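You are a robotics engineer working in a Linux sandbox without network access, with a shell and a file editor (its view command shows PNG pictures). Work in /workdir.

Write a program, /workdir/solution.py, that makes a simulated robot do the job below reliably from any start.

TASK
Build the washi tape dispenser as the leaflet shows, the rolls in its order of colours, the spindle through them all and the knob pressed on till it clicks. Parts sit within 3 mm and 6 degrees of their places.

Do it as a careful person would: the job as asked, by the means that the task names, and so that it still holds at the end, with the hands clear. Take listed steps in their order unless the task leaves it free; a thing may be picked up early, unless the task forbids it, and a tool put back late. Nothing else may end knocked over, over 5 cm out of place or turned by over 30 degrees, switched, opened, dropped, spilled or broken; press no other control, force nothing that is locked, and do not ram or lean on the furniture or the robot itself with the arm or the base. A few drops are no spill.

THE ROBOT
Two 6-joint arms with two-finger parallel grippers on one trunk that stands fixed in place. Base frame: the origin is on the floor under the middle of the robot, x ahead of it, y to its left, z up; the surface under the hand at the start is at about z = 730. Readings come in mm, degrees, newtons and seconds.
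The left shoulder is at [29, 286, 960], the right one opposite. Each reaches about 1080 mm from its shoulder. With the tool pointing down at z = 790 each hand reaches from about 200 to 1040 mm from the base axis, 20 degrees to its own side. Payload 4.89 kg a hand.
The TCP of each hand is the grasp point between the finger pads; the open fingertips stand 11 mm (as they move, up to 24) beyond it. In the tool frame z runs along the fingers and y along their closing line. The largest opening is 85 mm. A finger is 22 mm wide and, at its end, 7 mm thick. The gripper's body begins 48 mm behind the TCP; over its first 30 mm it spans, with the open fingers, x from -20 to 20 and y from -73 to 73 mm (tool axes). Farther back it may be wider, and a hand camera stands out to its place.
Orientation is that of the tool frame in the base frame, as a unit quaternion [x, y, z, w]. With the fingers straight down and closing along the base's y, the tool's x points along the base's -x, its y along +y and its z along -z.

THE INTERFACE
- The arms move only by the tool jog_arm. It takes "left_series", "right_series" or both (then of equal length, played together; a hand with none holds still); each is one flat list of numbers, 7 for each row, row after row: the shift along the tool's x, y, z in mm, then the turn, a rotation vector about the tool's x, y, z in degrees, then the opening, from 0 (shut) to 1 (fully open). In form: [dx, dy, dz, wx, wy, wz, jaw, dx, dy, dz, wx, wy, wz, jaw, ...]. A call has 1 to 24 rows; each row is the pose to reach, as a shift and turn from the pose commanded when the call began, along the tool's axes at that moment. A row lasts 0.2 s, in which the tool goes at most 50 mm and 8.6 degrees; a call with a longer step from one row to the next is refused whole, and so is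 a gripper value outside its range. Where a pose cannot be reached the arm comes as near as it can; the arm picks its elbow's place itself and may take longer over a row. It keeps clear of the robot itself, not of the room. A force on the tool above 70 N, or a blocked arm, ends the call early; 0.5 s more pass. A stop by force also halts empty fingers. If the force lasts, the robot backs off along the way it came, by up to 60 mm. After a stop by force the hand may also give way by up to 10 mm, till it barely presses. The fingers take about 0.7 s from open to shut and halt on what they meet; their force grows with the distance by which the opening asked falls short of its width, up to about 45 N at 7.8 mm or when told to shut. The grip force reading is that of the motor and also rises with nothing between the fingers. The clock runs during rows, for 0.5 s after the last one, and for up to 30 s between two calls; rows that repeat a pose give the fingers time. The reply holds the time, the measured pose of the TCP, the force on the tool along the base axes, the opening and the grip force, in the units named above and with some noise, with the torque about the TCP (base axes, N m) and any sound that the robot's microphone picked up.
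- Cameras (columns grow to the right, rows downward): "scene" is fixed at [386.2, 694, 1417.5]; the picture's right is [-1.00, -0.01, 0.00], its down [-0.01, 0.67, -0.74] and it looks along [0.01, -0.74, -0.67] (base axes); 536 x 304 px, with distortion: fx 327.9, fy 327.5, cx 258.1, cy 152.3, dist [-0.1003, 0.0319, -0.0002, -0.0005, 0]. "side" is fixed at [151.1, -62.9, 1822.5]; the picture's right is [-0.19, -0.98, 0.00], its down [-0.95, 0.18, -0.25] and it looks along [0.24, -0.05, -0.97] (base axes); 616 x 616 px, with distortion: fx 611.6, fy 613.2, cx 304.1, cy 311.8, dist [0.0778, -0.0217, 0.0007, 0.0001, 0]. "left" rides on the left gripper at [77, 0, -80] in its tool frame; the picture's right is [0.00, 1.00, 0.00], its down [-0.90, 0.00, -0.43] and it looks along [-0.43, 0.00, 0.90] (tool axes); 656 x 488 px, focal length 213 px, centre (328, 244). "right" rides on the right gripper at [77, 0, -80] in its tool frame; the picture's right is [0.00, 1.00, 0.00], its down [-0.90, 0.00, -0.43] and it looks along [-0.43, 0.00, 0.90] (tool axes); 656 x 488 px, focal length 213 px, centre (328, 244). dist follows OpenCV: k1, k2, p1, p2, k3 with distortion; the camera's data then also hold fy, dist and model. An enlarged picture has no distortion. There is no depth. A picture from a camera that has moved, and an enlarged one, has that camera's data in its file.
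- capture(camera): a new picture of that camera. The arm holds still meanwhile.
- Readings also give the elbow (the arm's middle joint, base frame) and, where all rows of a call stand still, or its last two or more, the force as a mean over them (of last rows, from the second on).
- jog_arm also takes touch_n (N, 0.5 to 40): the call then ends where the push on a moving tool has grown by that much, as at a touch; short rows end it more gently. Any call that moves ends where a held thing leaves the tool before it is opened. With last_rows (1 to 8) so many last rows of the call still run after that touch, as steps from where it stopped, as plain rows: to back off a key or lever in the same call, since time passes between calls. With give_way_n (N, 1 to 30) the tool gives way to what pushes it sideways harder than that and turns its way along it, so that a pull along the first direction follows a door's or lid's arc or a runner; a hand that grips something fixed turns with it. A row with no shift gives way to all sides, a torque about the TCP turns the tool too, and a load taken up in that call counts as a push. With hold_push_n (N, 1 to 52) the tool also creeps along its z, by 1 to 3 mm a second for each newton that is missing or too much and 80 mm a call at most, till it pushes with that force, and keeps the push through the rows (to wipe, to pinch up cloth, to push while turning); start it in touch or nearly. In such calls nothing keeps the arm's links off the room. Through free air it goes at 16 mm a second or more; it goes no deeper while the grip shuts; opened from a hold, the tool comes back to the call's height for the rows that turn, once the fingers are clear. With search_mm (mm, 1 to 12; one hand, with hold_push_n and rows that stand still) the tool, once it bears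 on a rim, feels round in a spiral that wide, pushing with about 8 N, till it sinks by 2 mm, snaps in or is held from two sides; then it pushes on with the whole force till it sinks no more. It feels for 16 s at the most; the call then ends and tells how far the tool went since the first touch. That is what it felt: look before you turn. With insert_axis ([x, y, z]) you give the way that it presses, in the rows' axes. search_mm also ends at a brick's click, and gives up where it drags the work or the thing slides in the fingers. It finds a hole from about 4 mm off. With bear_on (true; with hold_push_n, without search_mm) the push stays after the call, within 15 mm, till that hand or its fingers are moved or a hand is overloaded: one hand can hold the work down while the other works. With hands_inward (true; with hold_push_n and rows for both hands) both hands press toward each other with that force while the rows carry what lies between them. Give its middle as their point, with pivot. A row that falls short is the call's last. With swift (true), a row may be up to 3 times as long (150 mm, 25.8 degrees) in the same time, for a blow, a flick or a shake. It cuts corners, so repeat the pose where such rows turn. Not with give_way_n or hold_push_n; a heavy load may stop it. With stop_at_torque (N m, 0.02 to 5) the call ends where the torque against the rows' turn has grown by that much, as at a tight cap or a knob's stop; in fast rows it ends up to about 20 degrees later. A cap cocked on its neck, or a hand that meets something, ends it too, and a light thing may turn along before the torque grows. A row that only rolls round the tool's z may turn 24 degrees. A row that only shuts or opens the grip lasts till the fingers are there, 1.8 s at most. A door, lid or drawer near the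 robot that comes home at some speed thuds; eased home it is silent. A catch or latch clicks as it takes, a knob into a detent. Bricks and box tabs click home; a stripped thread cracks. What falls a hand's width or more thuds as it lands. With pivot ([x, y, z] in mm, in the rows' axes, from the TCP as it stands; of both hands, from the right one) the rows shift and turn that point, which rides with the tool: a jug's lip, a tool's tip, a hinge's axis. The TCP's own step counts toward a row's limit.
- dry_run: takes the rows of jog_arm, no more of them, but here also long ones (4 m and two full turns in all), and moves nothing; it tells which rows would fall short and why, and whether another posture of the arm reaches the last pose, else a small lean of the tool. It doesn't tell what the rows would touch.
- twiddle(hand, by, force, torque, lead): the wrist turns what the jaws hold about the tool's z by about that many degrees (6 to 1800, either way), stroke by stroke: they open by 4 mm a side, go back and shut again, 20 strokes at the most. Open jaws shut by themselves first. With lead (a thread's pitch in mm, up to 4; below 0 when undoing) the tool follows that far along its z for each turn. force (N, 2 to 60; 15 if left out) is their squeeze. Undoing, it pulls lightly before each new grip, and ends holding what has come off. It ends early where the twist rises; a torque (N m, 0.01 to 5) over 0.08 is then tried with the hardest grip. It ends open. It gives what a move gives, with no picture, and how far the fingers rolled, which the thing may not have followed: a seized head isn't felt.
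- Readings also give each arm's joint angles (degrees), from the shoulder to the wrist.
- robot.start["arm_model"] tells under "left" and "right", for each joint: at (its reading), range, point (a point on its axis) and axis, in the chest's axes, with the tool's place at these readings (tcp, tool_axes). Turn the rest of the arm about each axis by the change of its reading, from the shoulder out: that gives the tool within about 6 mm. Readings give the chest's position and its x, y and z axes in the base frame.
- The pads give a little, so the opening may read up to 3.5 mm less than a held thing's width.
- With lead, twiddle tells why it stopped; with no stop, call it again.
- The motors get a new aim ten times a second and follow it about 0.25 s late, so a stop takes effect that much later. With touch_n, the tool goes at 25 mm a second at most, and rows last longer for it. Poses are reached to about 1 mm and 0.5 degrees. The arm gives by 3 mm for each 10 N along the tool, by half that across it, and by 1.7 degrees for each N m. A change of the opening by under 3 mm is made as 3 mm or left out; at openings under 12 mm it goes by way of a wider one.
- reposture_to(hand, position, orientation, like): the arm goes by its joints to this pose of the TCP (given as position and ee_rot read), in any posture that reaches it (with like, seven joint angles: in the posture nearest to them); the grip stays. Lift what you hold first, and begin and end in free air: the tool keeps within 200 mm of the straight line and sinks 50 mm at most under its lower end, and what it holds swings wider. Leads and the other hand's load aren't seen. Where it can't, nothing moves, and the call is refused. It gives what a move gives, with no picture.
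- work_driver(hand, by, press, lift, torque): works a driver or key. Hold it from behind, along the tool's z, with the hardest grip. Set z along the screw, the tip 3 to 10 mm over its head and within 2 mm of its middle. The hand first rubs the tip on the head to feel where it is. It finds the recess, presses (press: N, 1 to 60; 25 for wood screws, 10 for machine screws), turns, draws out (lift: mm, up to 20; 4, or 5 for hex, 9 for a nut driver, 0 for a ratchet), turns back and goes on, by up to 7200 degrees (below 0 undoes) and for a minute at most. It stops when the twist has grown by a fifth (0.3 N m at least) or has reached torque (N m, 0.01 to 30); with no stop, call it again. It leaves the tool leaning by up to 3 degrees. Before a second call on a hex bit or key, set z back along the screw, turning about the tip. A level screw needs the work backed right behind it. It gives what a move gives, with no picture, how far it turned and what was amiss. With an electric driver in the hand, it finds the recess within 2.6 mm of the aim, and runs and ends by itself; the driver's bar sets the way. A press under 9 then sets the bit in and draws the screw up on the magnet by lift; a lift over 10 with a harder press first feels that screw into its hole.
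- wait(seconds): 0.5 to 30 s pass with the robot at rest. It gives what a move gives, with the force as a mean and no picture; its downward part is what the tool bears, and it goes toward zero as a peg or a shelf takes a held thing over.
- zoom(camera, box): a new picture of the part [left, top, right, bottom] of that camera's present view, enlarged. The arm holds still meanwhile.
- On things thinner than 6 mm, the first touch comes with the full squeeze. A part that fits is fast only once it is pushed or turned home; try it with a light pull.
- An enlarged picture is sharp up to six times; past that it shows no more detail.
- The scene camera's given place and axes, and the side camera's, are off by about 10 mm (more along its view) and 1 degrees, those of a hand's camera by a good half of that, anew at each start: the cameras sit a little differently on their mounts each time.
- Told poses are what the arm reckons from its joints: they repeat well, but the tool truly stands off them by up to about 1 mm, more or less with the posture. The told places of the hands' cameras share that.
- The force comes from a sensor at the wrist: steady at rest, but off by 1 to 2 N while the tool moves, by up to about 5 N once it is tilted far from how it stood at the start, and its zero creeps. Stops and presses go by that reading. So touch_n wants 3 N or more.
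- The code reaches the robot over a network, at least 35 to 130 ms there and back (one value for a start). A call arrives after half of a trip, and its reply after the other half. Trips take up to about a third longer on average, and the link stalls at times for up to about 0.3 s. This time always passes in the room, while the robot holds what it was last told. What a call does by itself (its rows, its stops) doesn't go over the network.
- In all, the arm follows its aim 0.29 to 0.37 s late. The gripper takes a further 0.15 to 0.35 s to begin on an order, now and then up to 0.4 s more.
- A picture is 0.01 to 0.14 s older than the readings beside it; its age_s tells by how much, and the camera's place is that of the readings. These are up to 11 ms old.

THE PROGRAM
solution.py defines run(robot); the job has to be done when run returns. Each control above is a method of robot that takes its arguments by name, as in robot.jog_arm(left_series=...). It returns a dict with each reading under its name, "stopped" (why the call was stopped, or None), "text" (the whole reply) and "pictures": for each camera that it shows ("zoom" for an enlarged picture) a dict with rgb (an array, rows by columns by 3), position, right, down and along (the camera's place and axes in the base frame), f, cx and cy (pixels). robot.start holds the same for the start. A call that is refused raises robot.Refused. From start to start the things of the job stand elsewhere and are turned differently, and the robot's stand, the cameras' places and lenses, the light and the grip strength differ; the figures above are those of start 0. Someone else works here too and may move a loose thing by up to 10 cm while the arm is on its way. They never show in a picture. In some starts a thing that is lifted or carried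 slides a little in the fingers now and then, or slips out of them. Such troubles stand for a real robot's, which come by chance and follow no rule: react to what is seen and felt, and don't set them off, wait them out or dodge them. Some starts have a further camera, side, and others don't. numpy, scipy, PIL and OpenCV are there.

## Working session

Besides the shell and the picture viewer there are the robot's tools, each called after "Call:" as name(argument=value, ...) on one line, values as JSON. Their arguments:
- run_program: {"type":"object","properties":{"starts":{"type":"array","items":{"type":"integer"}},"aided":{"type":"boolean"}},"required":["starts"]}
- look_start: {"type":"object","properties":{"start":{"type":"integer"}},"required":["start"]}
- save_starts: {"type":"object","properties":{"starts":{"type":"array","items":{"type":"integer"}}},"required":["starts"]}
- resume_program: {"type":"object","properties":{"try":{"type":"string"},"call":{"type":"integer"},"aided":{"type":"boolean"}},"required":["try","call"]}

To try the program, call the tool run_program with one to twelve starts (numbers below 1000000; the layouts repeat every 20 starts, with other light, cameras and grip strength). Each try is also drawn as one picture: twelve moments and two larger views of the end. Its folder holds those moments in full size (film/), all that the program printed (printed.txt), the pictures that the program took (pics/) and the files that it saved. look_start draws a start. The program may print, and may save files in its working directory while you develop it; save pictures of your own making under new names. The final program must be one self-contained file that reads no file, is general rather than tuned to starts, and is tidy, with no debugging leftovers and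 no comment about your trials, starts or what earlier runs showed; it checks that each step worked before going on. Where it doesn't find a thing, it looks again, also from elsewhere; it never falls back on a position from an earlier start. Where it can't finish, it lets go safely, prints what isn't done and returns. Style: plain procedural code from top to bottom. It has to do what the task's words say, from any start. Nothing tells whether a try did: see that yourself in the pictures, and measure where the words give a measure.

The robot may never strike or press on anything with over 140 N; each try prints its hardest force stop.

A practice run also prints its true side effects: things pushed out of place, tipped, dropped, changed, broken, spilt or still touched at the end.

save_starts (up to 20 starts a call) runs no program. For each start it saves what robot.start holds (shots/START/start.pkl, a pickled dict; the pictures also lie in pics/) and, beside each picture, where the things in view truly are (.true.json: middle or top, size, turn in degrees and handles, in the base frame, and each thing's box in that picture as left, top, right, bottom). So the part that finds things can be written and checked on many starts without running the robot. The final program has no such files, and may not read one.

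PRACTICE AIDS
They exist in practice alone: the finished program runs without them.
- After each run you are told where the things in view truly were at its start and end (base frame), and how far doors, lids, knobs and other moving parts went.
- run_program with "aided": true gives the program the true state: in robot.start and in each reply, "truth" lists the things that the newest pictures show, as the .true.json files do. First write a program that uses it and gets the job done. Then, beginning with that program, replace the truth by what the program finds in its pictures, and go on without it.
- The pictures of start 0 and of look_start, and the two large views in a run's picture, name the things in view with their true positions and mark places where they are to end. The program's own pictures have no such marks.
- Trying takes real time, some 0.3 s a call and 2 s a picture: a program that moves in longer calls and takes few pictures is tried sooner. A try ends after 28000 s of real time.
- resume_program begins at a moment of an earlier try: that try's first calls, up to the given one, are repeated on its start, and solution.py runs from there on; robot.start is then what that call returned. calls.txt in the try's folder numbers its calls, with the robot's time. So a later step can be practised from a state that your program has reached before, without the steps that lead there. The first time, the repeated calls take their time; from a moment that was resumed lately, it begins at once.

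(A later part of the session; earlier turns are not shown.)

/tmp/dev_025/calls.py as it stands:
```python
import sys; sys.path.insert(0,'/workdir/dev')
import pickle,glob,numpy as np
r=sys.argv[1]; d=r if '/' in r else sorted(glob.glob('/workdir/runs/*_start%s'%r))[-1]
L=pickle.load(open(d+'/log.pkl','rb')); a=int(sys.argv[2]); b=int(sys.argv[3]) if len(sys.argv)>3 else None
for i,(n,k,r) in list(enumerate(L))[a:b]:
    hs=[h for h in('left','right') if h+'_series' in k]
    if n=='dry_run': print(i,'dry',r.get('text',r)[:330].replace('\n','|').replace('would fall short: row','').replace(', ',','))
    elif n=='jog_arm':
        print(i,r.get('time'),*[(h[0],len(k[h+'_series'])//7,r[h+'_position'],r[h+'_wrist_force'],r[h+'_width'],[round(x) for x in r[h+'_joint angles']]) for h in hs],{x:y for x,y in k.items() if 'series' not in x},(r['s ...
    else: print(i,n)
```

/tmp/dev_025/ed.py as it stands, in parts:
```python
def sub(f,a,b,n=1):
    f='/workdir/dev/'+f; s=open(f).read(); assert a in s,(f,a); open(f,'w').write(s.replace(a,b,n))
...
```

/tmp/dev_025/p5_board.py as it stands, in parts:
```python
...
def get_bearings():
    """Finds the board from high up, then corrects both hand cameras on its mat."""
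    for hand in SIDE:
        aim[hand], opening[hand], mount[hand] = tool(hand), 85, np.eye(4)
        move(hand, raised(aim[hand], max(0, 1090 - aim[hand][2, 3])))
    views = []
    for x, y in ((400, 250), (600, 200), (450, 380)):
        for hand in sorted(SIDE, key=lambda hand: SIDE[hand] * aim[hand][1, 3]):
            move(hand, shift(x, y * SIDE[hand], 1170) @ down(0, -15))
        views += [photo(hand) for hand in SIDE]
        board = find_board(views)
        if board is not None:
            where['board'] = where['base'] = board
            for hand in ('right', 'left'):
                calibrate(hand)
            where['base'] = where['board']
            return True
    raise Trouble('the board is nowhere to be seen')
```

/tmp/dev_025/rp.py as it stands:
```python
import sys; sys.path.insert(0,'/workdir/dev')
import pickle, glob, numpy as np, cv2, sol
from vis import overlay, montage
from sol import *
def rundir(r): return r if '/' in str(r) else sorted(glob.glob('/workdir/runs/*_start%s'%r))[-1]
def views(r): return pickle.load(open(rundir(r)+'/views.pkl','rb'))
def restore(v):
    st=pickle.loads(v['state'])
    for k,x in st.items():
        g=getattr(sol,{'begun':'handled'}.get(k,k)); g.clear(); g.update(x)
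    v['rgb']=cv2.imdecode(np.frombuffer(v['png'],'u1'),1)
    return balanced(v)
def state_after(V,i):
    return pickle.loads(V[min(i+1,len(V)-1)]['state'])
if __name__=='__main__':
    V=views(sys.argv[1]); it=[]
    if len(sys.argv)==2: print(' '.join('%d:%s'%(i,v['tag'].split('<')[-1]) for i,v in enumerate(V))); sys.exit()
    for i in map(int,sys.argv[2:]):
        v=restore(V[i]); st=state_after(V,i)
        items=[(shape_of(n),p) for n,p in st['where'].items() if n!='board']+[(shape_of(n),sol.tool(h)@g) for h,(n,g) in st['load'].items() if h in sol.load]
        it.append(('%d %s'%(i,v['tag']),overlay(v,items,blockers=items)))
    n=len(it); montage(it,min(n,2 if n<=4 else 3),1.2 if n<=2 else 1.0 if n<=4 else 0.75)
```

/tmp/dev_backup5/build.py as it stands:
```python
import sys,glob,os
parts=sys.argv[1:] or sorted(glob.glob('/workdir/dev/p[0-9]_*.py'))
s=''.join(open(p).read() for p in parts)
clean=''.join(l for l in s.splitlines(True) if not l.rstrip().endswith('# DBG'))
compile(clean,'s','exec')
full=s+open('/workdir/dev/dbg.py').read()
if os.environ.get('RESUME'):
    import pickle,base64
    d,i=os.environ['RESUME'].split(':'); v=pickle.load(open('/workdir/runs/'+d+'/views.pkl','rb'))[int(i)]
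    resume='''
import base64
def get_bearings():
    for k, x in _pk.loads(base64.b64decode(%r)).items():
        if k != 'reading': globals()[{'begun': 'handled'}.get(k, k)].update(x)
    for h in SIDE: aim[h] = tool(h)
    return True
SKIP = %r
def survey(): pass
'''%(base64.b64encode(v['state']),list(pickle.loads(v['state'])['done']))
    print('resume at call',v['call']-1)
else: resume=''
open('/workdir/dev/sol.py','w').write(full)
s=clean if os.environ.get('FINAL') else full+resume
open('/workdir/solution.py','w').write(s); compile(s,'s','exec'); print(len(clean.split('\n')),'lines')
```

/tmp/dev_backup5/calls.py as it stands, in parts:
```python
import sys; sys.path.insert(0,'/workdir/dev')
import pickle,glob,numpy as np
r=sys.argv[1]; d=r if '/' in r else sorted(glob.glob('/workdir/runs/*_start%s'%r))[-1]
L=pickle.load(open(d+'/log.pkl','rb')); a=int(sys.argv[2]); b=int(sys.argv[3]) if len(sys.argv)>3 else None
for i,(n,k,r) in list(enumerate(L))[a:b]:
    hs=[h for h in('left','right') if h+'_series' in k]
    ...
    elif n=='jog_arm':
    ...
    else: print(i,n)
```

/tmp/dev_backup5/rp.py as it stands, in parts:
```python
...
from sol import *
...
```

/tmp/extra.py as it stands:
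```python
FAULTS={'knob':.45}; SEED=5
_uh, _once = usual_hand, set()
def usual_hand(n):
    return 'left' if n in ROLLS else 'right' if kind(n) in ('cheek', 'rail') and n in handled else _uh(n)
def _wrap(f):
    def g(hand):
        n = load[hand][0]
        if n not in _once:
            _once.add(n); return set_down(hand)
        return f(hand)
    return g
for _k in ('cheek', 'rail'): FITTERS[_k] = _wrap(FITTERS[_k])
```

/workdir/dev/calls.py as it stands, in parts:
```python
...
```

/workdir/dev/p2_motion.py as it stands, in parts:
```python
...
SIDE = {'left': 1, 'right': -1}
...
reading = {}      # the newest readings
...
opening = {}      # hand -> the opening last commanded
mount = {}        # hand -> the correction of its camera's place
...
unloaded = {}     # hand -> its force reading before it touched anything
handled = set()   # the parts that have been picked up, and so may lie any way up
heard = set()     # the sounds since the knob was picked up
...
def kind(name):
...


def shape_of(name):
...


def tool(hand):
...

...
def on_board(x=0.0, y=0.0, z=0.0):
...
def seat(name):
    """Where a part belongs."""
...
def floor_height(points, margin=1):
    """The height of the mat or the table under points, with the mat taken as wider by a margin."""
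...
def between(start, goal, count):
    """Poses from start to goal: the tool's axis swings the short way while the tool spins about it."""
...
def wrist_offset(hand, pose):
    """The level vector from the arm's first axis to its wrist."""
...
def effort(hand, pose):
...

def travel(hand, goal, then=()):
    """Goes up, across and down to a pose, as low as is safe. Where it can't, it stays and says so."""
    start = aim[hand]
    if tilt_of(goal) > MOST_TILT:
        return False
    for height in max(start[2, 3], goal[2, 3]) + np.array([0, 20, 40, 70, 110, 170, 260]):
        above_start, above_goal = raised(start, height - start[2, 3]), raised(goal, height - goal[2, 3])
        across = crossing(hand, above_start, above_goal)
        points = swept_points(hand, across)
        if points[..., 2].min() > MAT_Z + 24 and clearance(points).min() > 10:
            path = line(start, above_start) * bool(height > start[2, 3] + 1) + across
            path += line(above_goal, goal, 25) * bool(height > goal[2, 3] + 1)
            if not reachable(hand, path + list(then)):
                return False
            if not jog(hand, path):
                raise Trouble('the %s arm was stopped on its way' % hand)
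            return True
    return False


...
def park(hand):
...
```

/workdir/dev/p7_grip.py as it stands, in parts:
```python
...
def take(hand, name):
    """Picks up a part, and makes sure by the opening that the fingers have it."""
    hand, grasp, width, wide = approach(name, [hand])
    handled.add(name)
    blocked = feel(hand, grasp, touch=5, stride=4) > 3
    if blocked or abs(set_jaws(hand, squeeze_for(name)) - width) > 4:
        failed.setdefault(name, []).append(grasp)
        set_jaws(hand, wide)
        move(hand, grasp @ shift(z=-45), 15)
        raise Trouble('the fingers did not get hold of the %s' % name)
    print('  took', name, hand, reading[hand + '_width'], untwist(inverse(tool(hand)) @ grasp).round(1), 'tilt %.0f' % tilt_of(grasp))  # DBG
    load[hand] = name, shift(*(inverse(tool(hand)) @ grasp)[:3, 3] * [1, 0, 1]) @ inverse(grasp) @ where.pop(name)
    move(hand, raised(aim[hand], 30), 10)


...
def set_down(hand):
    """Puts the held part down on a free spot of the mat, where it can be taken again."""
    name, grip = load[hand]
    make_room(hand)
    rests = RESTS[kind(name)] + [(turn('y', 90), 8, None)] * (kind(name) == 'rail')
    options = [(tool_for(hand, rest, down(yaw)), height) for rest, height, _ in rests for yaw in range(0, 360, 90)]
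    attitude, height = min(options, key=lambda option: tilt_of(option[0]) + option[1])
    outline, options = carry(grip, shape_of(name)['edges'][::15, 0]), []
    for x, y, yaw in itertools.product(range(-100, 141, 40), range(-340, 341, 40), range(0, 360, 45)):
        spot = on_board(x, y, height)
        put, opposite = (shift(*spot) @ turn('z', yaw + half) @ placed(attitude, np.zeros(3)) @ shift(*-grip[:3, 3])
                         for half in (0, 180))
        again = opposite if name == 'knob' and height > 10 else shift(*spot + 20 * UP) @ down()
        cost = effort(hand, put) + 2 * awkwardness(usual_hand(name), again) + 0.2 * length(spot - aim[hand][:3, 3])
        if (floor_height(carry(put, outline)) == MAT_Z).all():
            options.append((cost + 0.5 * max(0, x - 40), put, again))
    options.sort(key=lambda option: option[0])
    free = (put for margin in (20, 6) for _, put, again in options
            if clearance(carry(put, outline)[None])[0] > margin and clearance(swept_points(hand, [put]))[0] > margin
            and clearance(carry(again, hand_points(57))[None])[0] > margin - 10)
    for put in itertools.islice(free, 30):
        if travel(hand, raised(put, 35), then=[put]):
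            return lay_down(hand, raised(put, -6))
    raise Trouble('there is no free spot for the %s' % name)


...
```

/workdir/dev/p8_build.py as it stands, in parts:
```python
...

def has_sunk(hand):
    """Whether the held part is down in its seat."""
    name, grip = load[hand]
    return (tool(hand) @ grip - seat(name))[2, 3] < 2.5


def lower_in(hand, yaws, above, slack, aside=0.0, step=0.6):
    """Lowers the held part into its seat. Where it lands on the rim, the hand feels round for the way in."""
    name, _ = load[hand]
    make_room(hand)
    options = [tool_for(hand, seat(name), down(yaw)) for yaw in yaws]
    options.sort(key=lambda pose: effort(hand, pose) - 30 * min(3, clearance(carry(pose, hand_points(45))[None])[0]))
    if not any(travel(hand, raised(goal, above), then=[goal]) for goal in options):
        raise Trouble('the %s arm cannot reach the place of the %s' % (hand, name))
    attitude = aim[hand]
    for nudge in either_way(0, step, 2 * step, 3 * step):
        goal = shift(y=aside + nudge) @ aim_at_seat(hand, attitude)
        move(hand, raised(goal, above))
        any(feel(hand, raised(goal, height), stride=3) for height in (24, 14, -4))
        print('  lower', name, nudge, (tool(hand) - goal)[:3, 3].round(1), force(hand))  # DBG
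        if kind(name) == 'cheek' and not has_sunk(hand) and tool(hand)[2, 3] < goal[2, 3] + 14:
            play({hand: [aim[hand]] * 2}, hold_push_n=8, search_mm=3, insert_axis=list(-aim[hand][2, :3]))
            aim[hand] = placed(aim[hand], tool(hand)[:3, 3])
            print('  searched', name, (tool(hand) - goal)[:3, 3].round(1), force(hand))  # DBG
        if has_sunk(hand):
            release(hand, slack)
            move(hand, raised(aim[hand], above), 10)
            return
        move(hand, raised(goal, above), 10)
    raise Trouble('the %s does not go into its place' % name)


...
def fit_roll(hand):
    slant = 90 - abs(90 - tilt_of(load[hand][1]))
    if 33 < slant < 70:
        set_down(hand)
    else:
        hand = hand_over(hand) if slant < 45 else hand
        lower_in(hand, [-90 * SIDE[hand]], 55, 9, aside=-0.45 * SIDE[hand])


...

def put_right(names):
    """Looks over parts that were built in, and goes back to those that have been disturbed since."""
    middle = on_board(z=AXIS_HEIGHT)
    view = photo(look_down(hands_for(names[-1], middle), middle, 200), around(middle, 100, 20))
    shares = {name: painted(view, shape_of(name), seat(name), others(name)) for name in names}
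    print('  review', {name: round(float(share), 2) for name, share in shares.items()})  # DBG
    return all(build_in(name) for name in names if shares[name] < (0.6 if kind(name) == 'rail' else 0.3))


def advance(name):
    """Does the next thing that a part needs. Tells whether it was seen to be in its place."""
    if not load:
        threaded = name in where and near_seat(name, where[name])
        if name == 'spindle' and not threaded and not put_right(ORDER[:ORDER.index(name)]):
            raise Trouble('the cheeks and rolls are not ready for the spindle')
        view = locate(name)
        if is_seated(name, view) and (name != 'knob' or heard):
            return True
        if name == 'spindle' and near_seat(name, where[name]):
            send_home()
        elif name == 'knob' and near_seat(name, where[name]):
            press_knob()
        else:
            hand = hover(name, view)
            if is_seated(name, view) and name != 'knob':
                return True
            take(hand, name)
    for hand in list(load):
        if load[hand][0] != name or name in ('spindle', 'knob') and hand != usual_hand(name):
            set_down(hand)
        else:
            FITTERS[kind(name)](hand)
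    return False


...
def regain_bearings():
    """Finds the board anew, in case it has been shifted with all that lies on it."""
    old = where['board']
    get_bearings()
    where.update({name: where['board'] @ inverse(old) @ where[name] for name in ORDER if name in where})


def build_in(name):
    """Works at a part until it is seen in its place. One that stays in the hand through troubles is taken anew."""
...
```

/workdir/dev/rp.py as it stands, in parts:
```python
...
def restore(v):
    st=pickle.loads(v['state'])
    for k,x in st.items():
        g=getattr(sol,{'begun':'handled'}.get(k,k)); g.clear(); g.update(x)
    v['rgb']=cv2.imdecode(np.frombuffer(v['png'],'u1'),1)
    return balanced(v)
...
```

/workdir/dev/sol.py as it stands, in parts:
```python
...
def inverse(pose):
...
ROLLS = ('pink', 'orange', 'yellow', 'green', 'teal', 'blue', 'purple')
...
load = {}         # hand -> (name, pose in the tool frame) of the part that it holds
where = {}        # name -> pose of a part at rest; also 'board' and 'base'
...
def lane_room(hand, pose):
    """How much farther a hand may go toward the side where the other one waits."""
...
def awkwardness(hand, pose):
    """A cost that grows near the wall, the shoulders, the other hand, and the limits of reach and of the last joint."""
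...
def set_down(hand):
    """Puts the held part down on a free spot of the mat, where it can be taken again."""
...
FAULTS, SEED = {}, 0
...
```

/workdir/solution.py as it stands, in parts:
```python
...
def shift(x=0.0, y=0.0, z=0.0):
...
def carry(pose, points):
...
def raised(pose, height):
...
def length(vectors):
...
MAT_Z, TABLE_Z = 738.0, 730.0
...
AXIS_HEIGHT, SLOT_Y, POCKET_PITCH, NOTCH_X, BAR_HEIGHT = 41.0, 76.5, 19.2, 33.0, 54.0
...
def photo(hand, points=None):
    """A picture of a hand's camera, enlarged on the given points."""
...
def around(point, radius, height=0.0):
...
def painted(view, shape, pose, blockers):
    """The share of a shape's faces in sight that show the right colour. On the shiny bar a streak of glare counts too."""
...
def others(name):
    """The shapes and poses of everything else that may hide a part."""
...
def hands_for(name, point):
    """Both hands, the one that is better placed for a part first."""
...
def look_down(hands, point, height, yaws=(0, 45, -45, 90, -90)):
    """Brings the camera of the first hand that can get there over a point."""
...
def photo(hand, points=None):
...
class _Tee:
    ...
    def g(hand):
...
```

Call:
run_program(starts=[1,6,3,17,19,9], aided=true)

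```text
start 1: the program ran to its end; ended at 285 s after 190 calls; force stops 0; side effects: none; picture: runs/028_start1/film.png
truly, at the start (base frame, mm): white cheek middle [820.0, 250.0, 766.0], turned 0.0 degrees; white cheek middle [740.0, 250.0, 766.0], turned 0.0 degrees; pink washi roll middle [710.0, 56.0, 745.0], turned 5.0 degrees; orange washi roll middle [666.0, -325.0, 743.0], turned 116.0 degrees; yellow washi roll middle [870.0, -363.0, 745.0], turned 102.0 degrees; green washi roll middle [726.0, -19.0, 745.0], turned 15.0 degrees; teal washi roll middle [763.0, -121.0, 745.0], turned 131.0 degrees; blue washi roll middle [668.0, -134.0, 744.0], turned -9.0 degrees; purple washi roll middle [893.0, -288.0, 745.0], turned -7.0 degrees; wooden spindle middle [945.0, 34.0, 756.0], turned -86.0 degrees; gold front bar middle [938.0, 229.0, 751.0], turned 125.0 degrees; wooden back rail middle [773.0, 417.0, 744.0], turned -98.0 degrees; red end knob middle [681.0, 126.0, 746.0], turned 161.0 degrees
truly, at the end (base frame, mm): white cheek middle [815.0, 107.0, 774.0], turned 90.0 degrees; white cheek middle [814.0, -46.0, 774.0], turned 90.0 degrees; pink washi roll middle [815.0, 88.0, 779.0], turned 0.0 degrees; orange washi roll middle [666.0, -325.0, 743.0], turned 116.0 degrees; yellow washi roll middle [870.0, -363.0, 745.0], turned 102.0 degrees; green washi roll middle [726.0, -19.0, 745.0], turned 15.0 degrees; teal washi roll middle [763.0, -121.0, 745.0], turned 131.0 degrees; blue washi roll middle [668.0, -134.0, 744.0], turned -9.0 degrees; purple washi roll middle [893.0, -288.0, 745.0], turned -7.0 degrees; wooden spindle middle [945.0, 34.0, 756.0], turned -86.0 degrees; gold front bar middle [938.0, 229.0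, 751.0], turned 125.0 degrees; wooden back rail middle [773.0, 417.0, 744.0], turned -98.0 degrees; red end knob middle [681.0, 126.0, 746.0], turned 161.0 degrees; dispenser base middle [815.0, 30.0, 752.0], turned -90.0 degrees; green project board middle [835.0, 30.0, 738.0], turned -90.0 degrees; shut purple tin middle [950.0, 530.0, 740.0], turned -78.0 degrees
186 s: there is no free spot for the right cheek
278 s: the right arm found no way
278 s: the right arm found no way
278 s: the right arm found no way
278 s: the right arm found no way
281 s: the right arm was stopped
281 s: the right arm found no way
281 s: the right arm found no way
281 s: the right arm found no way
281 s: the right arm found no way
281 s: the right arm found no way
281 s: the right arm found no way
281 s: the right arm found no way
281 s: the right arm found no way
281 s: the right arm found no way
285 s: the right arm found no way
Not done: pink, orange, yellow, green, teal, blue, purple, spindle, knob, rail, bar
end 285.1

start 6: the program ran to its end; ended at 640 s after 435 calls; force stops 0; side effects: none; picture: runs/028_start6/film.png
truly, at the start (base frame, mm): white cheek middle [720.0, 250.0, 766.0], turned 0.0 degrees; white cheek middle [640.0, 250.0, 766.0], turned 0.0 degrees; pink washi roll middle [885.0, -282.0, 745.0], turned 0.0 degrees; orange washi roll middle [587.0, 125.0, 745.0], turned -170.0 degrees; yellow washi roll middle [799.0, -113.0, 745.0], turned -104.0 degrees; green washi roll middle [617.0, -65.0, 745.0], turned -174.0 degrees; teal washi roll middle [589.0, -375.0, 744.0], turned 152.0 degrees; blue washi roll middle [755.0, -339.0, 745.0], turned -32.0 degrees; purple washi roll middle [666.0, -352.0, 745.0], turned 101.0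 degrees; wooden spindle middle [845.0, 34.0, 756.0], turned -85.0 degrees; gold front bar middle [805.0, 275.0, 751.0], turned -90.0 degrees; wooden back rail middle [770.0, 421.0, 744.0], turned 13.0 degrees; red end knob middle [600.0, 55.0, 746.0], turned -128.0 degrees; dispenser base middle [715.0, 30.0, 752.0], turned -90.0 degrees; green project board middle [735.0, 30.0, 738.0], turned -90.0 degrees; red ribbon reel middle [850.0, -470.0, 739.0], turned -90.0 degrees
truly, at the end (base frame, mm): white cheek middle [716.0, 107.0, 774.0], turned 90.0 degrees; white cheek middle [716.0, -47.0, 774.0], turned 90.0 degrees; pink washi roll middle [715.0, 88.0, 779.0], turned 0.0 degrees; orange washi roll middle [612.0, 185.0, 760.0], turned -179.0 degrees; yellow washi roll middle [612.0, 169.0, 760.0], turned -180.0 degrees; green washi roll middle [617.0, -65.0, 745.0], turned -174.0 degrees; teal washi roll middle [589.0, -375.0, 744.0], turned 152.0 degrees; blue washi roll middle [755.0, -339.0, 745.0], turned -32.0 degrees; purple washi roll middle [666.0, -352.0, 745.0], turned 101.0 degrees; wooden spindle middle [845.0, 34.0, 756.0], turned -85.0 degrees; gold front bar middle [805.0, 275.0, 751.0], turned -90.0 degrees; wooden back rail middle [770.0, 421.0, 744.0], turned 13.0 degrees; red end knob middle [600.0, 55.0, 746.0], turned -128.0 degrees; shut purple tin middle [850.0, 530.0, 740.0], turned -78.0 degrees; red ribbon reel middle [850.0, -470.0, 739.0], turned -90.0 degrees; shut orange tin middle [908.0, 592.0, 740.0], turned -110.0 degrees
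422 s: the yellow does not go into its place
494 s: the yellow does not go into its place
513 s: the yellow is no longer where it was
520 s: the yellow is no longer where it was
578 s: the yellow is no longer where it was
584 s: the yellow is no longer where it was
591 s: the yellow is no longer where it was
597 s: the yellow is no longer where it was
603 s: the yellow is no longer where it was
609 s: the yellow is no longer where it was
616 s: the yellow is no longer where it was
622 s: the yellow is no longer where it was
628 s: the yellow is no longer where it was
634 s: the yellow is no longer where it was
Not done: yellow, green, teal, blue, purple, spindle, knob, rail, bar
end 639.5

start 3: the program ran to its end; ended at 1515 s after 956 calls; force stops 0; side effects: none; picture: runs/028_start3/film.png
truly, at the start (base frame, mm): white cheek middle [370.0, 50.0, 766.0], turned 0.0 degrees; white cheek middle [290.0, 50.0, 766.0], turned 0.0 degrees; pink washi roll middle [232.0, -513.0, 745.0], turned -144.0 degrees; orange washi roll middle [229.0, -31.0, 745.0], turned 47.0 degrees; yellow washi roll middle [522.0, -324.0, 745.0], turned 173.0 degrees; green washi roll middle [308.0, -358.0, 745.0], turned -166.0 degrees; teal washi roll middle [318.0, -581.0, 743.0], turned -13.0 degrees; blue washi roll middle [425.0, -496.0, 745.0], turned 99.0 degrees; purple washi roll middle [255.0, -228.0, 745.0], turned -125.0 degrees; wooden spindle middle [495.0, -166.0, 756.0], turned -87.0 degrees; gold front bar middle [343.0, 224.0, 744.0], turned -19.0 degrees; wooden back rail middle [517.0, 161.0, 744.0], turned 110.0 degrees; red end knob middle [241.0, -109.0, 746.0], turned 92.0 degrees; red ribbon reel middle [500.0, -670.0, 739.0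], turned -90.0 degrees; blue ribbon reel middle [595.0, -665.0, 739.0], turned -90.0 degrees; white ribbon reel middle [552.0, -732.0, 739.0], turned -90.0 degrees
truly, at the end (base frame, mm): white cheek middle [366.0, -93.0, 774.0], turned 91.0 degrees; white cheek middle [191.0, -309.0, 734.0], turned 177.0 degrees; pink washi roll middle [366.0, -131.0, 774.0], turned 124.0 degrees; orange washi roll middle [265.0, -28.0, 759.0], turned 0.0 degrees; yellow washi roll middle [522.0, -324.0, 745.0], turned 173.0 degrees; green washi roll middle [308.0, -358.0, 745.0], turned -166.0 degrees; teal washi roll middle [318.0, -581.0, 743.0], turned -13.0 degrees; blue washi roll middle [425.0, -496.0, 745.0], turned 99.0 degrees; purple washi roll middle [255.0, -228.0, 745.0], turned -125.0 degrees; wooden spindle middle [495.0, -166.0, 756.0], turned -87.0 degrees; gold front bar middle [343.0, 224.0, 744.0], turned -19.0 degrees; wooden back rail middle [517.0, 161.0, 744.0], turned 110.0 degrees; red end knob middle [241.0, -109.0, 746.0], turned 92.0 degrees; shut purple tin middle [500.0, 330.0, 740.0], turned -78.0 degrees; red ribbon reel middle [500.0, -670.0, 739.0], turned -90.0 degrees; shut orange tin middle [558.0, 392.0, 740.0], turned -110.0 degrees
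369 s: the orange does not go into its place
432 s: the orange does not go into its place
526 s: the orange does not go into its place
611 s: the orange does not go into its place
744 s: the orange does not go into its place
829 s: the orange does not go into its place
914 s: the orange does not go into its place
998 s: the orange does not go into its place
1082 s: the orange does not go into its place
1165 s: the orange does not go into its place
1249 s: the orange does not go into its place
1333 s: the orange does not go into its place
1417 s: the orange does not go into its place
1502 s: the orange does not go into its place
Not done: orange, yellow, green, teal, blue, purple, spindle, knob, rail, bar
end 1515.0

start 17: the program ran to its end; ended at 1158 s after 779 calls; force stops 0; side effects: none; picture: runs/028_start17/film.png
truly, at the start (base frame, mm): white cheek middle [420.0, 150.0, 766.0], turned 0.0 degrees; white cheek middle [340.0, 150.0, 766.0], turned 0.0 degrees; pink washi roll middle [277.0, -308.0, 745.0], turned 160.0 degrees; orange washi roll middle [389.0, -286.0, 745.0], turned 148.0 degrees; yellow washi roll middle [408.0, -477.0, 744.0], turned 158.0 degrees; green washi roll middle [495.0, -434.0, 745.0], turned 130.0 degrees; teal washi roll middle [272.0, 15.0, 745.0], turned -49.0 degrees; blue washi roll middle [511.0, -230.0, 745.0], turned -7.0 degrees; purple washi roll middle [322.0, -153.0, 745.0], turned 126.0 degrees; wooden spindle middle [545.0, -66.0, 756.0], turned -86.0 degrees; gold front bar middle [517.0, 231.0, 751.0], turned 82.0 degrees; wooden back rail middle [568.0, 192.0, 749.0], turned 95.0 degrees; red end knob middle [370.0, 314.0, 746.0], turned -25.0 degrees; dispenser leaflet middle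 [763.0, -109.0, 863.0], turned -105.0 degrees; dispenser base middle [415.0, -70.0, 752.0], turned -90.0 degrees; green project board middle [435.0, -70.0, 738.0], turned -90.0 degrees
truly, at the end (base frame, mm): white cheek middle [415.0, 6.0, 774.0], turned 90.0 degrees; white cheek middle [415.0, -146.0, 774.0], turned -90.0 degrees; pink washi roll middle [415.0, -12.0, 779.0], turned 180.0 degrees; orange washi roll middle [415.0, -31.0, 779.0], turned 180.0 degrees; yellow washi roll middle [415.0, -51.0, 779.0], turned 180.0 degrees; green washi roll middle [415.0, -69.0, 779.0], turned 180.0 degrees; teal washi roll middle [415.0, -89.0, 779.0], turned 0.0 degrees; blue washi roll middle [415.0, -108.0, 779.0], turned 180.0 degrees; purple washi roll middle [339.0, -89.0, 759.0], turned 89.0 degrees; wooden spindle middle [415.0, -74.0, 779.0], turned 0.0 degrees; gold front bar middle [382.0, -71.0, 792.0], turned -90.0 degrees; wooden back rail middle [448.0, -70.0, 792.0], turned 90.0 degrees; red end knob middle [415.0, 18.0, 779.0], turned 0.0 degrees; shut purple tin middle [550.0, 430.0, 740.0], turned -78.0 degrees; red ribbon reel middle [550.0, -570.0, 739.0], turned -90.0 degrees; shut orange tin middle [608.0, 492.0, 740.0], turned -110.0 degrees
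626 s: the purple does not go into its place
685 s: the purple does not go into its place
821 s: the blue does not go into its place
884 s: the blue does not go into its place
DROP knob [366.3, 300.7, 794.3] c672
1002 s: the knob slipped out of the fingers
1125 s: there is no free spot for the bar
The dispenser is built.
end 1157.8

start 19: the program ran to its end; ended at 1545 s after 1020 calls; force stops 0; side effects: none; picture: runs/028_start19/film.png
truly, at the start (base frame, mm): white cheek middle [670.0, 200.0, 766.0], turned 0.0 degrees; white cheek middle [590.0, 200.0, 766.0], turned 0.0 degrees; pink washi roll middle [560.0, -416.0, 745.0], turned -61.0 degrees; orange washi roll middle [821.0, -352.0, 745.0], turned -155.0 degrees; yellow washi roll middle [561.0, -130.0, 745.0], turned 16.0 degrees; green washi roll middle [832.0, -200.0, 745.0], turned -28.0 degrees; teal washi roll middle [662.0, -285.0, 745.0], turned 42.0 degrees; blue washi roll middle [512.0, -213.0, 742.0], turned 151.0 degrees; purple washi roll middle [546.0, 4.0, 745.0], turned -122.0 degrees; wooden spindle middle [795.0, -16.0, 756.0], turned -87.0 degrees; gold front bar middle [760.0, 235.0, 751.0], turned -80.0 degrees; wooden back rail middle [805.0, 225.0, 751.0], turned -90.0 degrees; red end knob middle [580.0, 376.0, 746.0], turned -118.0 degrees; dispenser base middle [665.0, -20.0, 752.0], turned -90.0 degrees; green project board middle [685.0, -20.0, 738.0], turned -90.0 degrees; shut purple tin middle [800.0, 480.0, 740.0], turned -78.0 degrees
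truly, at the end (base frame, mm): white cheek middle [666.0, -96.0, 774.0], turned -90.0 degrees; white cheek middle [666.0, 56.0, 774.0], turned -90.0 degrees; pink washi roll middle [666.0, 39.0, 779.0], turned 0.0 degrees; orange washi roll middle [666.0, 19.0, 779.0], turned 180.0 degrees; yellow washi roll middle [666.0, -1.0, 779.0], turned 0.0 degrees; green washi roll middle [666.0, -20.0, 779.0], turned 0.0 degrees; teal washi roll middle [665.0, -39.0, 779.0], turned 0.0 degrees; blue washi roll middle [665.0, -59.0, 779.0], turned 180.0 degrees; purple washi roll middle [565.0, -183.0, 759.0], turned -1.0 degrees; wooden spindle middle [666.0, -24.0, 779.0], turned -180.0 degrees; gold front bar middle [633.0, -19.0, 792.0], turned -90.0 degrees; wooden back rail middle [699.0, -20.0, 792.0], turned -90.0 degrees; red end knob middle [666.0, 69.0, 779.0], turned 0.0 degrees; shut purple tin middle [800.0, 480.0, 740.0], turned -78.0 degrees; red ribbon reel middle [800.0, -520.0, 739.0], turned -90.0 degrees; shut orange tin middle [858.0, 542.0, 740.0], turned -110.0 degrees
357 s: the yellow is no longer where it was
461 s: the yellow does not go into its place
489 s: the fingers did not get hold of the yellow
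503 s: the fingers did not get hold of the yellow
875 s: the purple does not go into its place
941 s: the purple does not go into its place
1136 s: the blue does not go into its place
1200 s: the blue does not go into its place
DROP knob [616.6, 270.5, 811.0] c868
1332 s: the knob slipped out of the fingers
1439 s: the fingers did not get hold of the rail
The dispenser is built.
end 1545.5

start 9: the program ran to its end; ended at 1903 s after 1191 calls; force stops 0; side effects: none; picture: runs/028_start9/film.png
truly, at the start (base frame, mm): white cheek middle [370.0, 200.0, 766.0], turned 0.0 degrees; white cheek middle [290.0, 200.0, 766.0], turned 0.0 degrees; pink washi roll middle [340.0, -266.0, 745.0], turned -122.0 degrees; orange washi roll middle [456.0, -181.0, 745.0], turned -78.0 degrees; yellow washi roll middle [231.0, -249.0, 745.0], turned 94.0 degrees; green washi roll middle [300.0, -381.0, 745.0], turned 161.0 degrees; teal washi roll middle [241.0, -142.0, 745.0], turned -60.0 degrees; blue washi roll middle [430.0, -258.0, 745.0], turned 68.0 degrees; purple washi roll middle [397.0, -368.0, 745.0], turned 113.0 degrees; wooden spindle middle [495.0, -16.0, 756.0], turned -84.0 degrees; gold front bar middle [287.0, 302.0, 744.0], turned 175.0 degrees; wooden back rail middle [505.0, 225.0, 751.0], turned -90.0 degrees; red end knob middle [274.0, 110.0, 746.0], turned -124.0 degrees; dispenser leaflet middle [678.0, -34.0, 863.0], turned -93.0 degrees; dispenser base middle [365.0, -20.0, 752.0], turned -90.0 degrees; green project board middle [385.0, -20.0, 738.0], turned -90.0 degrees
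truly, at the end (base frame, mm): white cheek middle [365.0, 57.0, 774.0], turned 90.0 degrees; white cheek middle [365.0, -96.0, 774.0], turned -90.0 degrees; pink washi roll middle [365.0, 38.0, 779.0], turned 0.0 degrees; orange washi roll middle [365.0, 19.0, 779.0], turned -180.0 degrees; yellow washi roll middle [365.0, 0.0, 779.0], turned 0.0 degrees; green washi roll middle [264.0, 0.0, 759.0], turned 90.0 degrees; teal washi roll middle [279.0, 0.0, 759.0], turned 90.0 degrees; blue washi roll middle [365.0, -58.0, 779.0], turned 0.0 degrees; purple washi roll middle [366.0, -78.0, 779.0], turned -180.0 degrees; wooden spindle middle [495.0, -16.0, 756.0], turned -84.0 degrees; gold front bar middle [287.0, 302.0, 744.0], turned 175.0 degrees; wooden back rail middle [505.0, 225.0, 751.0], turned -90.0 degrees; red end knob middle [274.0, 110.0, 746.0], turned -124.0 degrees; dispenser base middle [365.0, -20.0, 752.0], turned -90.0 degrees; green project board middle [385.0, -20.0, 738.0], turned -90.0 degrees; red ribbon reel middle [500.0, -520.0, 739.0], turned -90.0 degrees
 s: the teal does not go into its place
607 s: the teal does not go into its place
854 s: the green does not go into its place
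924 s: the green does not go into its place
1023 s: the green does not go into its place
1124 s: the green does not go into its place
1274 s: the green does not go into its place
1374 s: the green does not go into its place
1477 s: the green does not go into its place
1578 s: the green does not go into its place
1680 s: the green does not go into its place
1784 s: the green does not go into its place
1882 s: the green does not go into its place
SystemError: watchdog th: 85.3
right_finger_force: 0.0
right_joint angles: [-15.3, -13.6, 0.0, 134.6, 121.3, 90.0, -15.6]
right_elbow: [-35.1, -386.9, 1372.9]
left joints allow a turn about the tool's z of: [220.0, -120.0]
chest position: [-0.1, -0.1, 959.9]
chest axes: [[1.0, 0.0, 0.0], [0.0, 1.0, 0.0], [0.0, 0.0, 1.0]]
```

```bash
cd /workdir
echo "== 1"; grep -B9 -m1 "278 s" runs/028_start1/trace.txt | cut -c1-150; grep -B3 -A1 "281 s: the right arm was st" runs/028_start1/trace.txt | cut -c1-200;  python3 dev/calls.py runs/028_start1 168 186 | cut -c1-190; echo "== 17"; grep "lower \(teal\|purple\|blue\)" runs/028_start17/trace.txt | awk '{printf "%s %s %s %s %s | ",$2,$3,$4,$5,$6 $7}' | cut -c1-1500; echo; grep -B3 -A5 "no free spot" runs/028_start1/trace.txt runs/028_start17/trace.txt -h | cut -c1-130
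```

```text
== 1
  took pink left 41.6 [-0.2 -0.2  0.7  0.   0.1 -0.1] tilt 0
  held pink 0.86 [-0.  -0.7  0. ] [-0.6  0.6 18.8] [-0.2  0.  17.2]
  meet [0.5 0.4 1.1] [-0.7  0.   0. ]
  held pink 0.82 [-0.   1.   0.1] [ 0.3  0.2 14.6] [ 1.6  0.2 13.7]
  base [ 1.2  0.8  0.5  0.   0.  -0.2] 0.79
  lower pink 0 [-0.3 -0.5  6.5] [ 0.8 -0.2  1.1]
  held pink 0.81 [-0.   0.6  0. ] [-0.1  0.2 14.8] [ 0.3  0.2 14.6]
  base [ 1.1  0.9  0.5  0.   0.  -0.3] 0.82
  lower pink 0.6 [-0.   0.2 -1.7] [ 0.5 -0.2  1.4]
278 s: the right arm found no way
278 s: the right arm found no way
278 s: the right arm found no way
   >> call 178 ['right hand out of reach, approached as far as the arm can: row 2 (row 2: joint 3 at its end (1 is at the shoulder); short by 10.0 mm and 0.0 degrees)']
281 s: the right arm was stopped
281 s: the right arm found no way
168 270.8 ('r', 11, [815.7, 89.0, 818.3], [-0.4, -0.3, 0.1], 41.6, [25, 73, 0, 21, 94, 89, -65]) {'touch_n': 4.0} 
169 272.4 ('r', 4, [815.4, 89.0, 808.2], [0.2, -0.3, 0.0], 41.6, [25, 73, 0, 21, 95, 89, -65]) {'touch_n': 4.0} 
170 274.5 ('r', 6, [815.5, 89.2, 792.6], [0.5, -0.2, 1.4], 41.6, [25, 74, 0, 23, 97, 89, -65]) {'touch_n': 4.0} stopped in row 6 (right hand): the force on the tool changed by as muc
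171 275.9 ('r', 1, [815.5, 89.2, 792.6], [0.2, -0.6, 0.3], 50.8, [25, 74, 0, 23, 97, 89, -65]) {} 
172 277.9 ('r', 6, [815.4, 89.4, 847.6], [0.0, -0.5, -0.5], 50.8, [25, 73, 0, 17, 90, 89, -65]) {} 
173 dry right hand  3 (row 3: joint 3 at its end (1 is at the shoulder); short by 19.0 mm and 0.0 degrees; another posture of the arm reaches the last pose)
174 dry right hand  3 (row 3: joint 3 at its end (1 is at the shoulder); short by 19.0 mm and 0.0 degrees; another posture of the arm reaches the last pose)
175 dry right hand  3 (row 3: joint 3 at its end (1 is at the shoulder); short by 19.0 mm and 0.0 degrees; another posture of the arm reaches the last pose)
176 dry right hand  3 (row 3: joint 3 at its end (1 is at the shoulder); short by 19.0 mm and 0.0 degrees; another posture of the arm reaches the last pose)
177 280.0 ('l', 4, [703.0, 459.2, 1090.4], [-0.2, -0.6, -0.9], 85.2, [-16, 19, 0, 75, 94, 90, -16]) {} 
178 281.3 ('r', 7, [814.6, 88.1, 907.0], [0.5, -0.6, -0.5], 85.2, [25, 76, 0, 1, 78, 89, -65]) {} 
179 dry right hand  1 (row 1: joint 3 at its end (1 is at the shoulder); short by 12.0 mm and 0.0 degrees; another posture of the arm reaches the last pose)
180 dry right hand  1 (row 1: joint 3 at its end (1 is at the shoulder); short by 12.0 mm and 0.0 degrees; another posture of the arm reaches the last pose)
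181 dry right hand  1 (row 1: joint 3 at its end (1 is at the shoulder); short by 12.0 mm and 0.0 degrees; another posture of the arm reaches the last pose)
182 dry right hand  1 (row 1: joint 3 at its end (1 is at the shoulder); short by 12.0 mm and 0.0 degrees; another posture of the arm reaches the last pose)
183 dry right hand  1 (row 1: joint 3 at its end (1 is at the shoulder); short by 12.0 mm and 0.0 degrees; another posture of the arm reaches the last pose)
184 dry right hand  1 (row 1: joint 3 at its end (1 is at the shoulder); short by 12.0 mm and 0.0 degrees; another posture of the arm reaches the last pose)
185 dry right hand  1 (row 1: joint 3 at its end (1 is at the shoulder); short by 12.0 mm and 0.0 degrees; another posture of the arm reaches the last pose)
== 17
teal 0 [-0. -0.4 6.3][ | teal 0.6 [ 0.1 -0.3-1.9] | blue 0 [-0.1 -0.1 -2.] | purple 0 [-0. -0.3 9.4][ | purple 0.6 [ 0.2 0.216.2] | purple -0.6 [-0.1 0. 8.2][0.9 | purple 1.2 [ 0.7 -0.115.6] | purple -1.2 [ 0.2 -0.28.2] | purple 1.7999999999999998 [-0.2 -0.7 15.2][ | purple -1.7999999999999998 [-0.3 -0.4 16.] | purple 0 [ 0.5 0.215.2] | purple 0.6 [ 0.1 -0.14.5] | purple -0.6 [0.3 0. 7.7][ | purple 1.2 [ 0.2 -0.714.1] | purple -1.2 [ 0.2 0.313.4] | purple 1.7999999999999998 [ 0.3 -0.944.5] | purple -1.7999999999999998 [-0.6 -0.3 43.1][ | purple 0 [ 0.3 -0.4-1.5] | blue 0 [-0.1 -0.3 11.1][-1.3 | blue 0.6 [ 0.2 -0.210. | blue -0.6 [ 0.3 -0.116.9] | blue 1.2 [ 0. -0.10.] | blue -1.2 [ 0.2 -0.516.4] | blue 1.7999999999999998 [-0.3 0. 17.1][-1.6 | blue -1.7999999999999998 [-0.8 -0.1 16.6][-1.7 | blue 0 [ 0.3 0.316.1] | blue 0.6 [-0.2 0.6 15.8][-1.6 | blue -0.6 [ 0.6 -0.415.8] | blue 1.2 [-0. 0.5 15.5][-1.6 | blue -1.2 [-0.2 0.4 15.3][-1.6 | blue 1.7999999999999998 [0.2 0.3 9.4][-1.4 | blue -1.7999999999999998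 [ 0.4 0.414.4] | blue 0 [ 0.1 0.2-1.5] | 

  confirm right cheek 0.82 [738.9 249.8 771.6] tilt 0 [-1.1 -0.2  5.6] t174 v19 c102
  hover right cheek 0.90 [739.1 249.8 771.1] tilt 0 [-0.9 -0.2  5.1] t178 v20 c105
  took right cheek left 8.0 [-0.  -0.3 -0.5 -0.1 -0.1  0. ] tilt 0
186 s: there is no free spot for the right cheek
  held right cheek 0.77 [-0.  0.  0.] [ 0.3  0.2 28.1] [-0. -0. 28.]
  base [-0.2  0.2  0.3  0.  -0.  -0. ] 0.79
  lower right cheek 0 [-0.6  0.  -0.1] [-0.6 -0.9  1.4]
  confirm right cheek 0.81 [814.5 -46.4 779.2] tilt 0 [ 0.5 -0.4  5.2] t212 v22 c131
  seated? right cheek [[0.3, -0.1, 0.0]] 0.2
--
  confirm bar 0.87 [518.7 233.8 745.9] tilt 9 [ 1.7  2.8 -5.1] t1113 v124 c751
  hover bar 0.84 [518.7 233.7 746.2] tilt 9 [ 1.7  2.7 -4.8] t1118 v125 c754
  took bar left 9.9 [-0.1 -0.  -0.3  0.1  0.1 -0.2] tilt 9
1125 s: there is no free spot for the bar
  bar width 9.9
  held bar 0.88 [-0.   1.8 -0.1] [17.9 -0.4 20.1] [14.9  0.  21.2]
  base [-0.4 -0.2  0.2  0.   0.  -0.1] 0.62
  lower bar 0 [ 0.  -0.  -2.7] [-2.1 -0.9  1.9]
  confirm bar 0.93 [381.5 -71.1 791.9] tilt 1 [-0.5 -0.1 -0.1] t1152 v127 c774
```

```bash
cd /workdir; python3 dev/calls.py runs/028_start17 757 766 | cut -c1-160;  python3 dev/calls.py runs/028_start1 109 118 | cut -c1-160
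cat > /tmp/sd.py <<'E'
import sys,time; sys.path.insert(0,'/workdir/dev')
from rp import *
for r,i,name in (('028_start17',126,'bar'),('028_start1',21,'right cheek')):
    V=views('runs/'+r); restore(V[i]); print(r,V[i]['tag'],list(sol.load))
    L=pickle.load(open('runs/'+r+'/log.pkl','rb'))
    tried=[]
    def travel(hand,goal,then=()):
        tried.append(((inverse(sol.where['board'])@goal)[:3,3].round().tolist(),round(lane_room(hand,goal)),round(awkwardness(hand,goal)))); return False
    sol.travel=travel; sol.make_room=lambda h:None
    for uh in ('right','left'):
        sol.usual_hand=lambda n:uh; tried.clear(); t=time.time()
        try: sol.set_down('left')
        except Trouble as e: print(uh,len(tried),tried[:3],'%.1f s'%(time.time()-t))
E
python3 /tmp/sd.py
```

```text
757 1122.6 ('l', 12, [517.6, 248.8, 767.4], [-2.1, -0.5, -0.8], 24.8, [5, 24, 0, 132, 164, 90, 86]) {'touch_n': 5} 
758 1124.0 ('l', 1, [517.6, 248.8, 767.3], [-2.0, -0.5, -0.7], 9.9, [5, 24, 0, 132, 164, 90, 86]) {} 
759 1125.3 ('l', 3, [517.3, 249.0, 797.6], [-1.6, -0.7, -2.0], 9.9, [5, 19, 0, 131, 158, 90, 86]) {} 
760 dry every row is in reach
761 1132.7 ('l', 20, [420.3, 8.7, 854.0], [-2.0, 0.0, -0.8], 9.9, [35, 19, 0, 114, 135, 91, -9]) {} 
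762 1134.7 ('l', 7, [381.8, -84.9, 853.8], [-1.6, -0.2, -1.7], 9.9, [44, 25, 0, 104, 130, 90, -46]) {} 
763 zoom
764 1136.7 ('l', 1, [382.9, -86.6, 853.1], [-1.6, -0.3, -1.4], 9.9, [44, 25, 0, 105, 132, 89, -46]) {} 
765 1138.6 ('l', 6, [382.1, -86.8, 836.8], [-1.4, -0.8, -1.3], 9.9, [44, 26, 0, 106, 134, 89, -46]) {'touch_n': 4.0} 
109 184.5 ('l', 1, [739.4, 249.9, 799.1], [0.5, -1.4, 0.0], 8.0, [3, 41, 0, 87, 128, 90, -87]) {} 
110 185.9 ('l', 3, [739.1, 250.0, 828.9], [-0.3, -1.2, -1.0], 8.0, [3, 38, 0, 86, 124, 90, -87]) {} 
111 dry left hand  11,12,13,14,15 (row 11: joint 3 at its end (1 is at the shoulder); short by 36.0 mm and 4.0 degrees; no clear posture reaches the last pose f
112 dry left hand  13,14,15,16,17,18 (row 13: joint 3 at its end (1 is at the shoulder); short by 16.0 mm and 4.0 degrees; no clear posture reaches the last pos
113 dry left hand  18,19,20,21,22,23,24 (row 18: joint 3 at its end (1 is at the shoulder); short by 17.0 mm and 6.0 degrees; no clear posture reaches the last 
114 dry left hand  13,14,15,16,17,18,19 (row 13: joint 3 at its end (1 is at the shoulder); short by 22.0 mm and 4.0 degrees; no clear posture reaches the last 
115 dry left hand  12,13,14,15,16,17,18,19 (row 12: joint 3 at its end (1 is at the shoulder); short by 27.0 mm and 6.0 degrees; no clear posture reaches the la
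116 dry left hand  12,13,14,15,16,17,18,19 (row 12: joint 3 at its end (1 is at the shoulder); short by 28.0 mm and 6.0 degrees; no clear posture reaches the la
117 dry left hand  14,15,16,17,18,19,20,21,22,23,24 (row 14: joint 3 at its end (1 is at the shoulder); short by 9.0 mm and 3.0 degrees; no clear posture reache
028_start17 check_load<aim_at_seat ['left']
right 30 [([-100.0, -155.0, 62.0], -5, 206), ([100.0, -165.0, 62.0], -15, 166), ([111.0, -169.0, 62.0], -19, 195)] 0.7 s
left 30 [([31.0, 289.0, 62.0], 439, 0), ([-5.0, 340.0, 62.0], 490, 0), ([35.0, 340.0, 62.0], 490, 0)] 0.8 s
028_start1 check_load<aim_at_seat ['left']
right 30 [([60.0, -140.0, 96.0], 10, 225), ([60.0, -140.0, 96.0], 10, 225), ([60.0, -140.0, 96.0], 10, 225)] 0.7 s
left 30 [([20.0, 300.0, 96.0], 450, 0), ([-100.0, 300.0, 96.0], 450, 0), ([-100.0, 300.0, 96.0], 450, 0)] 0.9 s
```

```bash
cd /workdir; echo -n "roll stop heights in clean runs: "; grep -h "  lower \(pink\|orange\|yellow\|green\|teal\|blue\|purple\)" runs/02[0567]*/trace.txt | python3 -c "
import sys,re
z=[float(re.search(r'\[(.*?)\]',l)[1].split()[2]) for l in sys.stdin]; print(len(z),sorted(v for v in z if v>1))"
cd dev; cat > /tmp/x.py <<'E'
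from ed import *
f='p2_motion.py'
sub(f,"handled = set()   # the parts that have been picked up, and so may lie any way up","handled = {}      # name -> when a part was last picked up; such a part may lie any way up")
sub(f,'''def travel(hand, goal, then=()):''','''def withdrawn(hand, pose, rise):
    """A pose higher up. Near the limit of its reach the hand also draws in."""
    offset = wrist_offset(hand, pose)
    return shift(*offset / length(offset) * -np.clip(length(offset) - 860, 0, rise / 2), rise) @ pose


def travel(hand, goal, then=()):''')
sub(f,"above_start, above_goal = raised(start, height - start[2, 3]),","above_start, above_goal = withdrawn(hand, start, height - start[2, 3]),")
f='p5_board.py'
sub(f,"aim[hand], opening[hand], mount[hand] = tool(hand), 85, np.eye(4)","aim[hand], opening[hand], mount[hand] = tool(hand), 85, mount.get(hand, np.eye(4))")
f='p7_grip.py'
sub(f,"    handled.add(name)\n","    handled[name] = reading['time']\n")
sub(f,"cost = effort(hand, put) + 2 * awkwardness","cost = 3 * effort(hand, put) + 2 * awkwardness")
sub(f,"if (floor_height(carry(put, outline)) == MAT_Z).all():","if (floor_height(carry(put, outline)) == MAT_Z).all() and lane_room(hand, put) > 0:")
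f='p8_build.py'
between(f,"def has_sunk(hand):","def lower_in(",'''def height_left(hand):
    """How far the held part is above its seat."""
    name, grip = load[hand]
    return (tool(hand) @ grip - seat(name))[2, 3]


''')
sub(f,'''    """Lowers the held part into its seat. Where it lands on the rim, the hand feels round for the way in."""
''','''    """Lowers the held part into its seat. Where it lands on the rim, the hand feels round for the way in.

    Fingers that land on the next roll would pull that out, so they let their own roll drop the last bit.
    """
''')
sub(f,"if kind(name) == 'cheek' and not has_sunk(hand) and tool(hand)[2, 3] < goal[2, 3] + 14:","if kind(name) == 'cheek' and 2.5 < height_left(hand) < 14:")
sub(f,"        if has_sunk(hand):\n","        if height_left(hand) < 2.5 or kind(name) == 'roll' and 8 < height_left(hand) < 19:\n")
sub(f,"lower_in(hand, [-90 * SIDE[hand]], 55, 9, aside=-0.45 * SIDE[hand])","lower_in(hand, [-90], 55, 9, aside=-0.45)")
between(f,"def put_right(names):","def advance(",'''def put_right(names):
    """Looks over parts that were built in and goes back to any that were disturbed, until none has to be touched."""
    middle = on_board(z=AXIS_HEIGHT)
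    for _ in range(4):
        view = photo(look_down(hands_for(names[-1], middle), middle, 200), around(middle, 100, 20))
        shares, begun = {name: painted(view, shape_of(name), seat(name), others(name)) for name in names}, reading['time']
        print('  review', {name: round(float(share), 2) for name, share in shares.items()})  # DBG
        if not all(build_in(name) for name in names if shares[name] < (0.6 if kind(name) == 'rail' else 0.3)):
            return False
        if max(handled.values(), default=0) < begun:
            return True
    return False


''')
sub(f,'''    old = where['board']
    get_bearings()''','''    old = where['board']
    for hand in SIDE:
        park(hand)
    get_bearings()''')
sub('rp.py',"g.clear(); g.update(x)","g.clear(); g.update(dict.fromkeys(x,0) if isinstance(g,dict) and isinstance(x,set) else x)")
E
PYTHONPATH=. python3 /tmp/x.py; cd ..; python3 dev/build.py; grep -n "has_sunk\|^def height_left\|^def lower_in\|^def advance\|^def put_right" solution.py; python3 /tmp/sd.py
```

```text
roll stop heights in clean runs: 349 [4.8, 5.0, 5.2, 5.2, 5.2, 5.2, 5.3, 5.3, 5.3, 5.4, 5.4, 5.4, 5.4, 5.5, 5.6, 5.6, 5.6, 5.7, 5.7, 5.7, 5.7, 5.7, 5.7, 5.7, 5.7, 5.7, 5.7, 5.7, 5.8, 5.8, 5.8, 5.8, 5.8, 5.8, 5.8, 5.8, 5.8, 5.9, 5.9, 5.9, 5.9, 5.9, 5.9, 5.9, 5.9, 6.0, 6.0, 6.0, 6.0, 6.0, 6.0, 6.1, 6.1, 6.1, 6.2, 6.2, 6.3, 6.3, 6.3, 6.3, 6.4, 6.5, 6.5, 6.5, 6.7, 6.8]
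1702 lines
1418:def height_left(hand):
1424:def lower_in(hand, yaws, above, slack, aside=0.0, step=0.6):
1628:def put_right(names):
1642:def advance(name):
028_start17 check_load<aim_at_seat ['left']
right 30 [([31.0, 289.0, 62.0], 439, 0), ([9.0, 311.0, 62.0], 461, 22), ([35.0, 340.0, 62.0], 490, 0)] 1.0 s
left 30 [([31.0, 289.0, 62.0], 439, 0), ([-5.0, 340.0, 62.0], 490, 0), ([35.0, 340.0, 62.0], 490, 0)] 1.0 s
028_start1 check_load<aim_at_seat ['left']
right 30 [([60.0, -140.0, 96.0], 10, 225), ([60.0, -140.0, 96.0], 10, 225), ([60.0, -140.0, 96.0], 10, 225)] 1.0 s
left 30 [([20.0, 300.0, 96.0], 450, 0), ([20.0, 340.0, 96.0], 490, 0), ([-100.0, 300.0, 96.0], 450, 0)] 1.1 s
```

```bash
cd /workdir
cat > /tmp/extra.py <<'E'
FAULTS={'knob':.6,'roll':.03}; SEED=7
_uh = usual_hand
def usual_hand(n):
    return 'left' if n in ROLLS and n not in handled else _uh(n)
E
EXTRA="$(cat /tmp/extra.py)" python3 dev/build.py; grep -h "took \(.*cheek\|rail\|bar\) right" runs/028*/trace.txt | wc -l
```

```text
1702 lines
13
```

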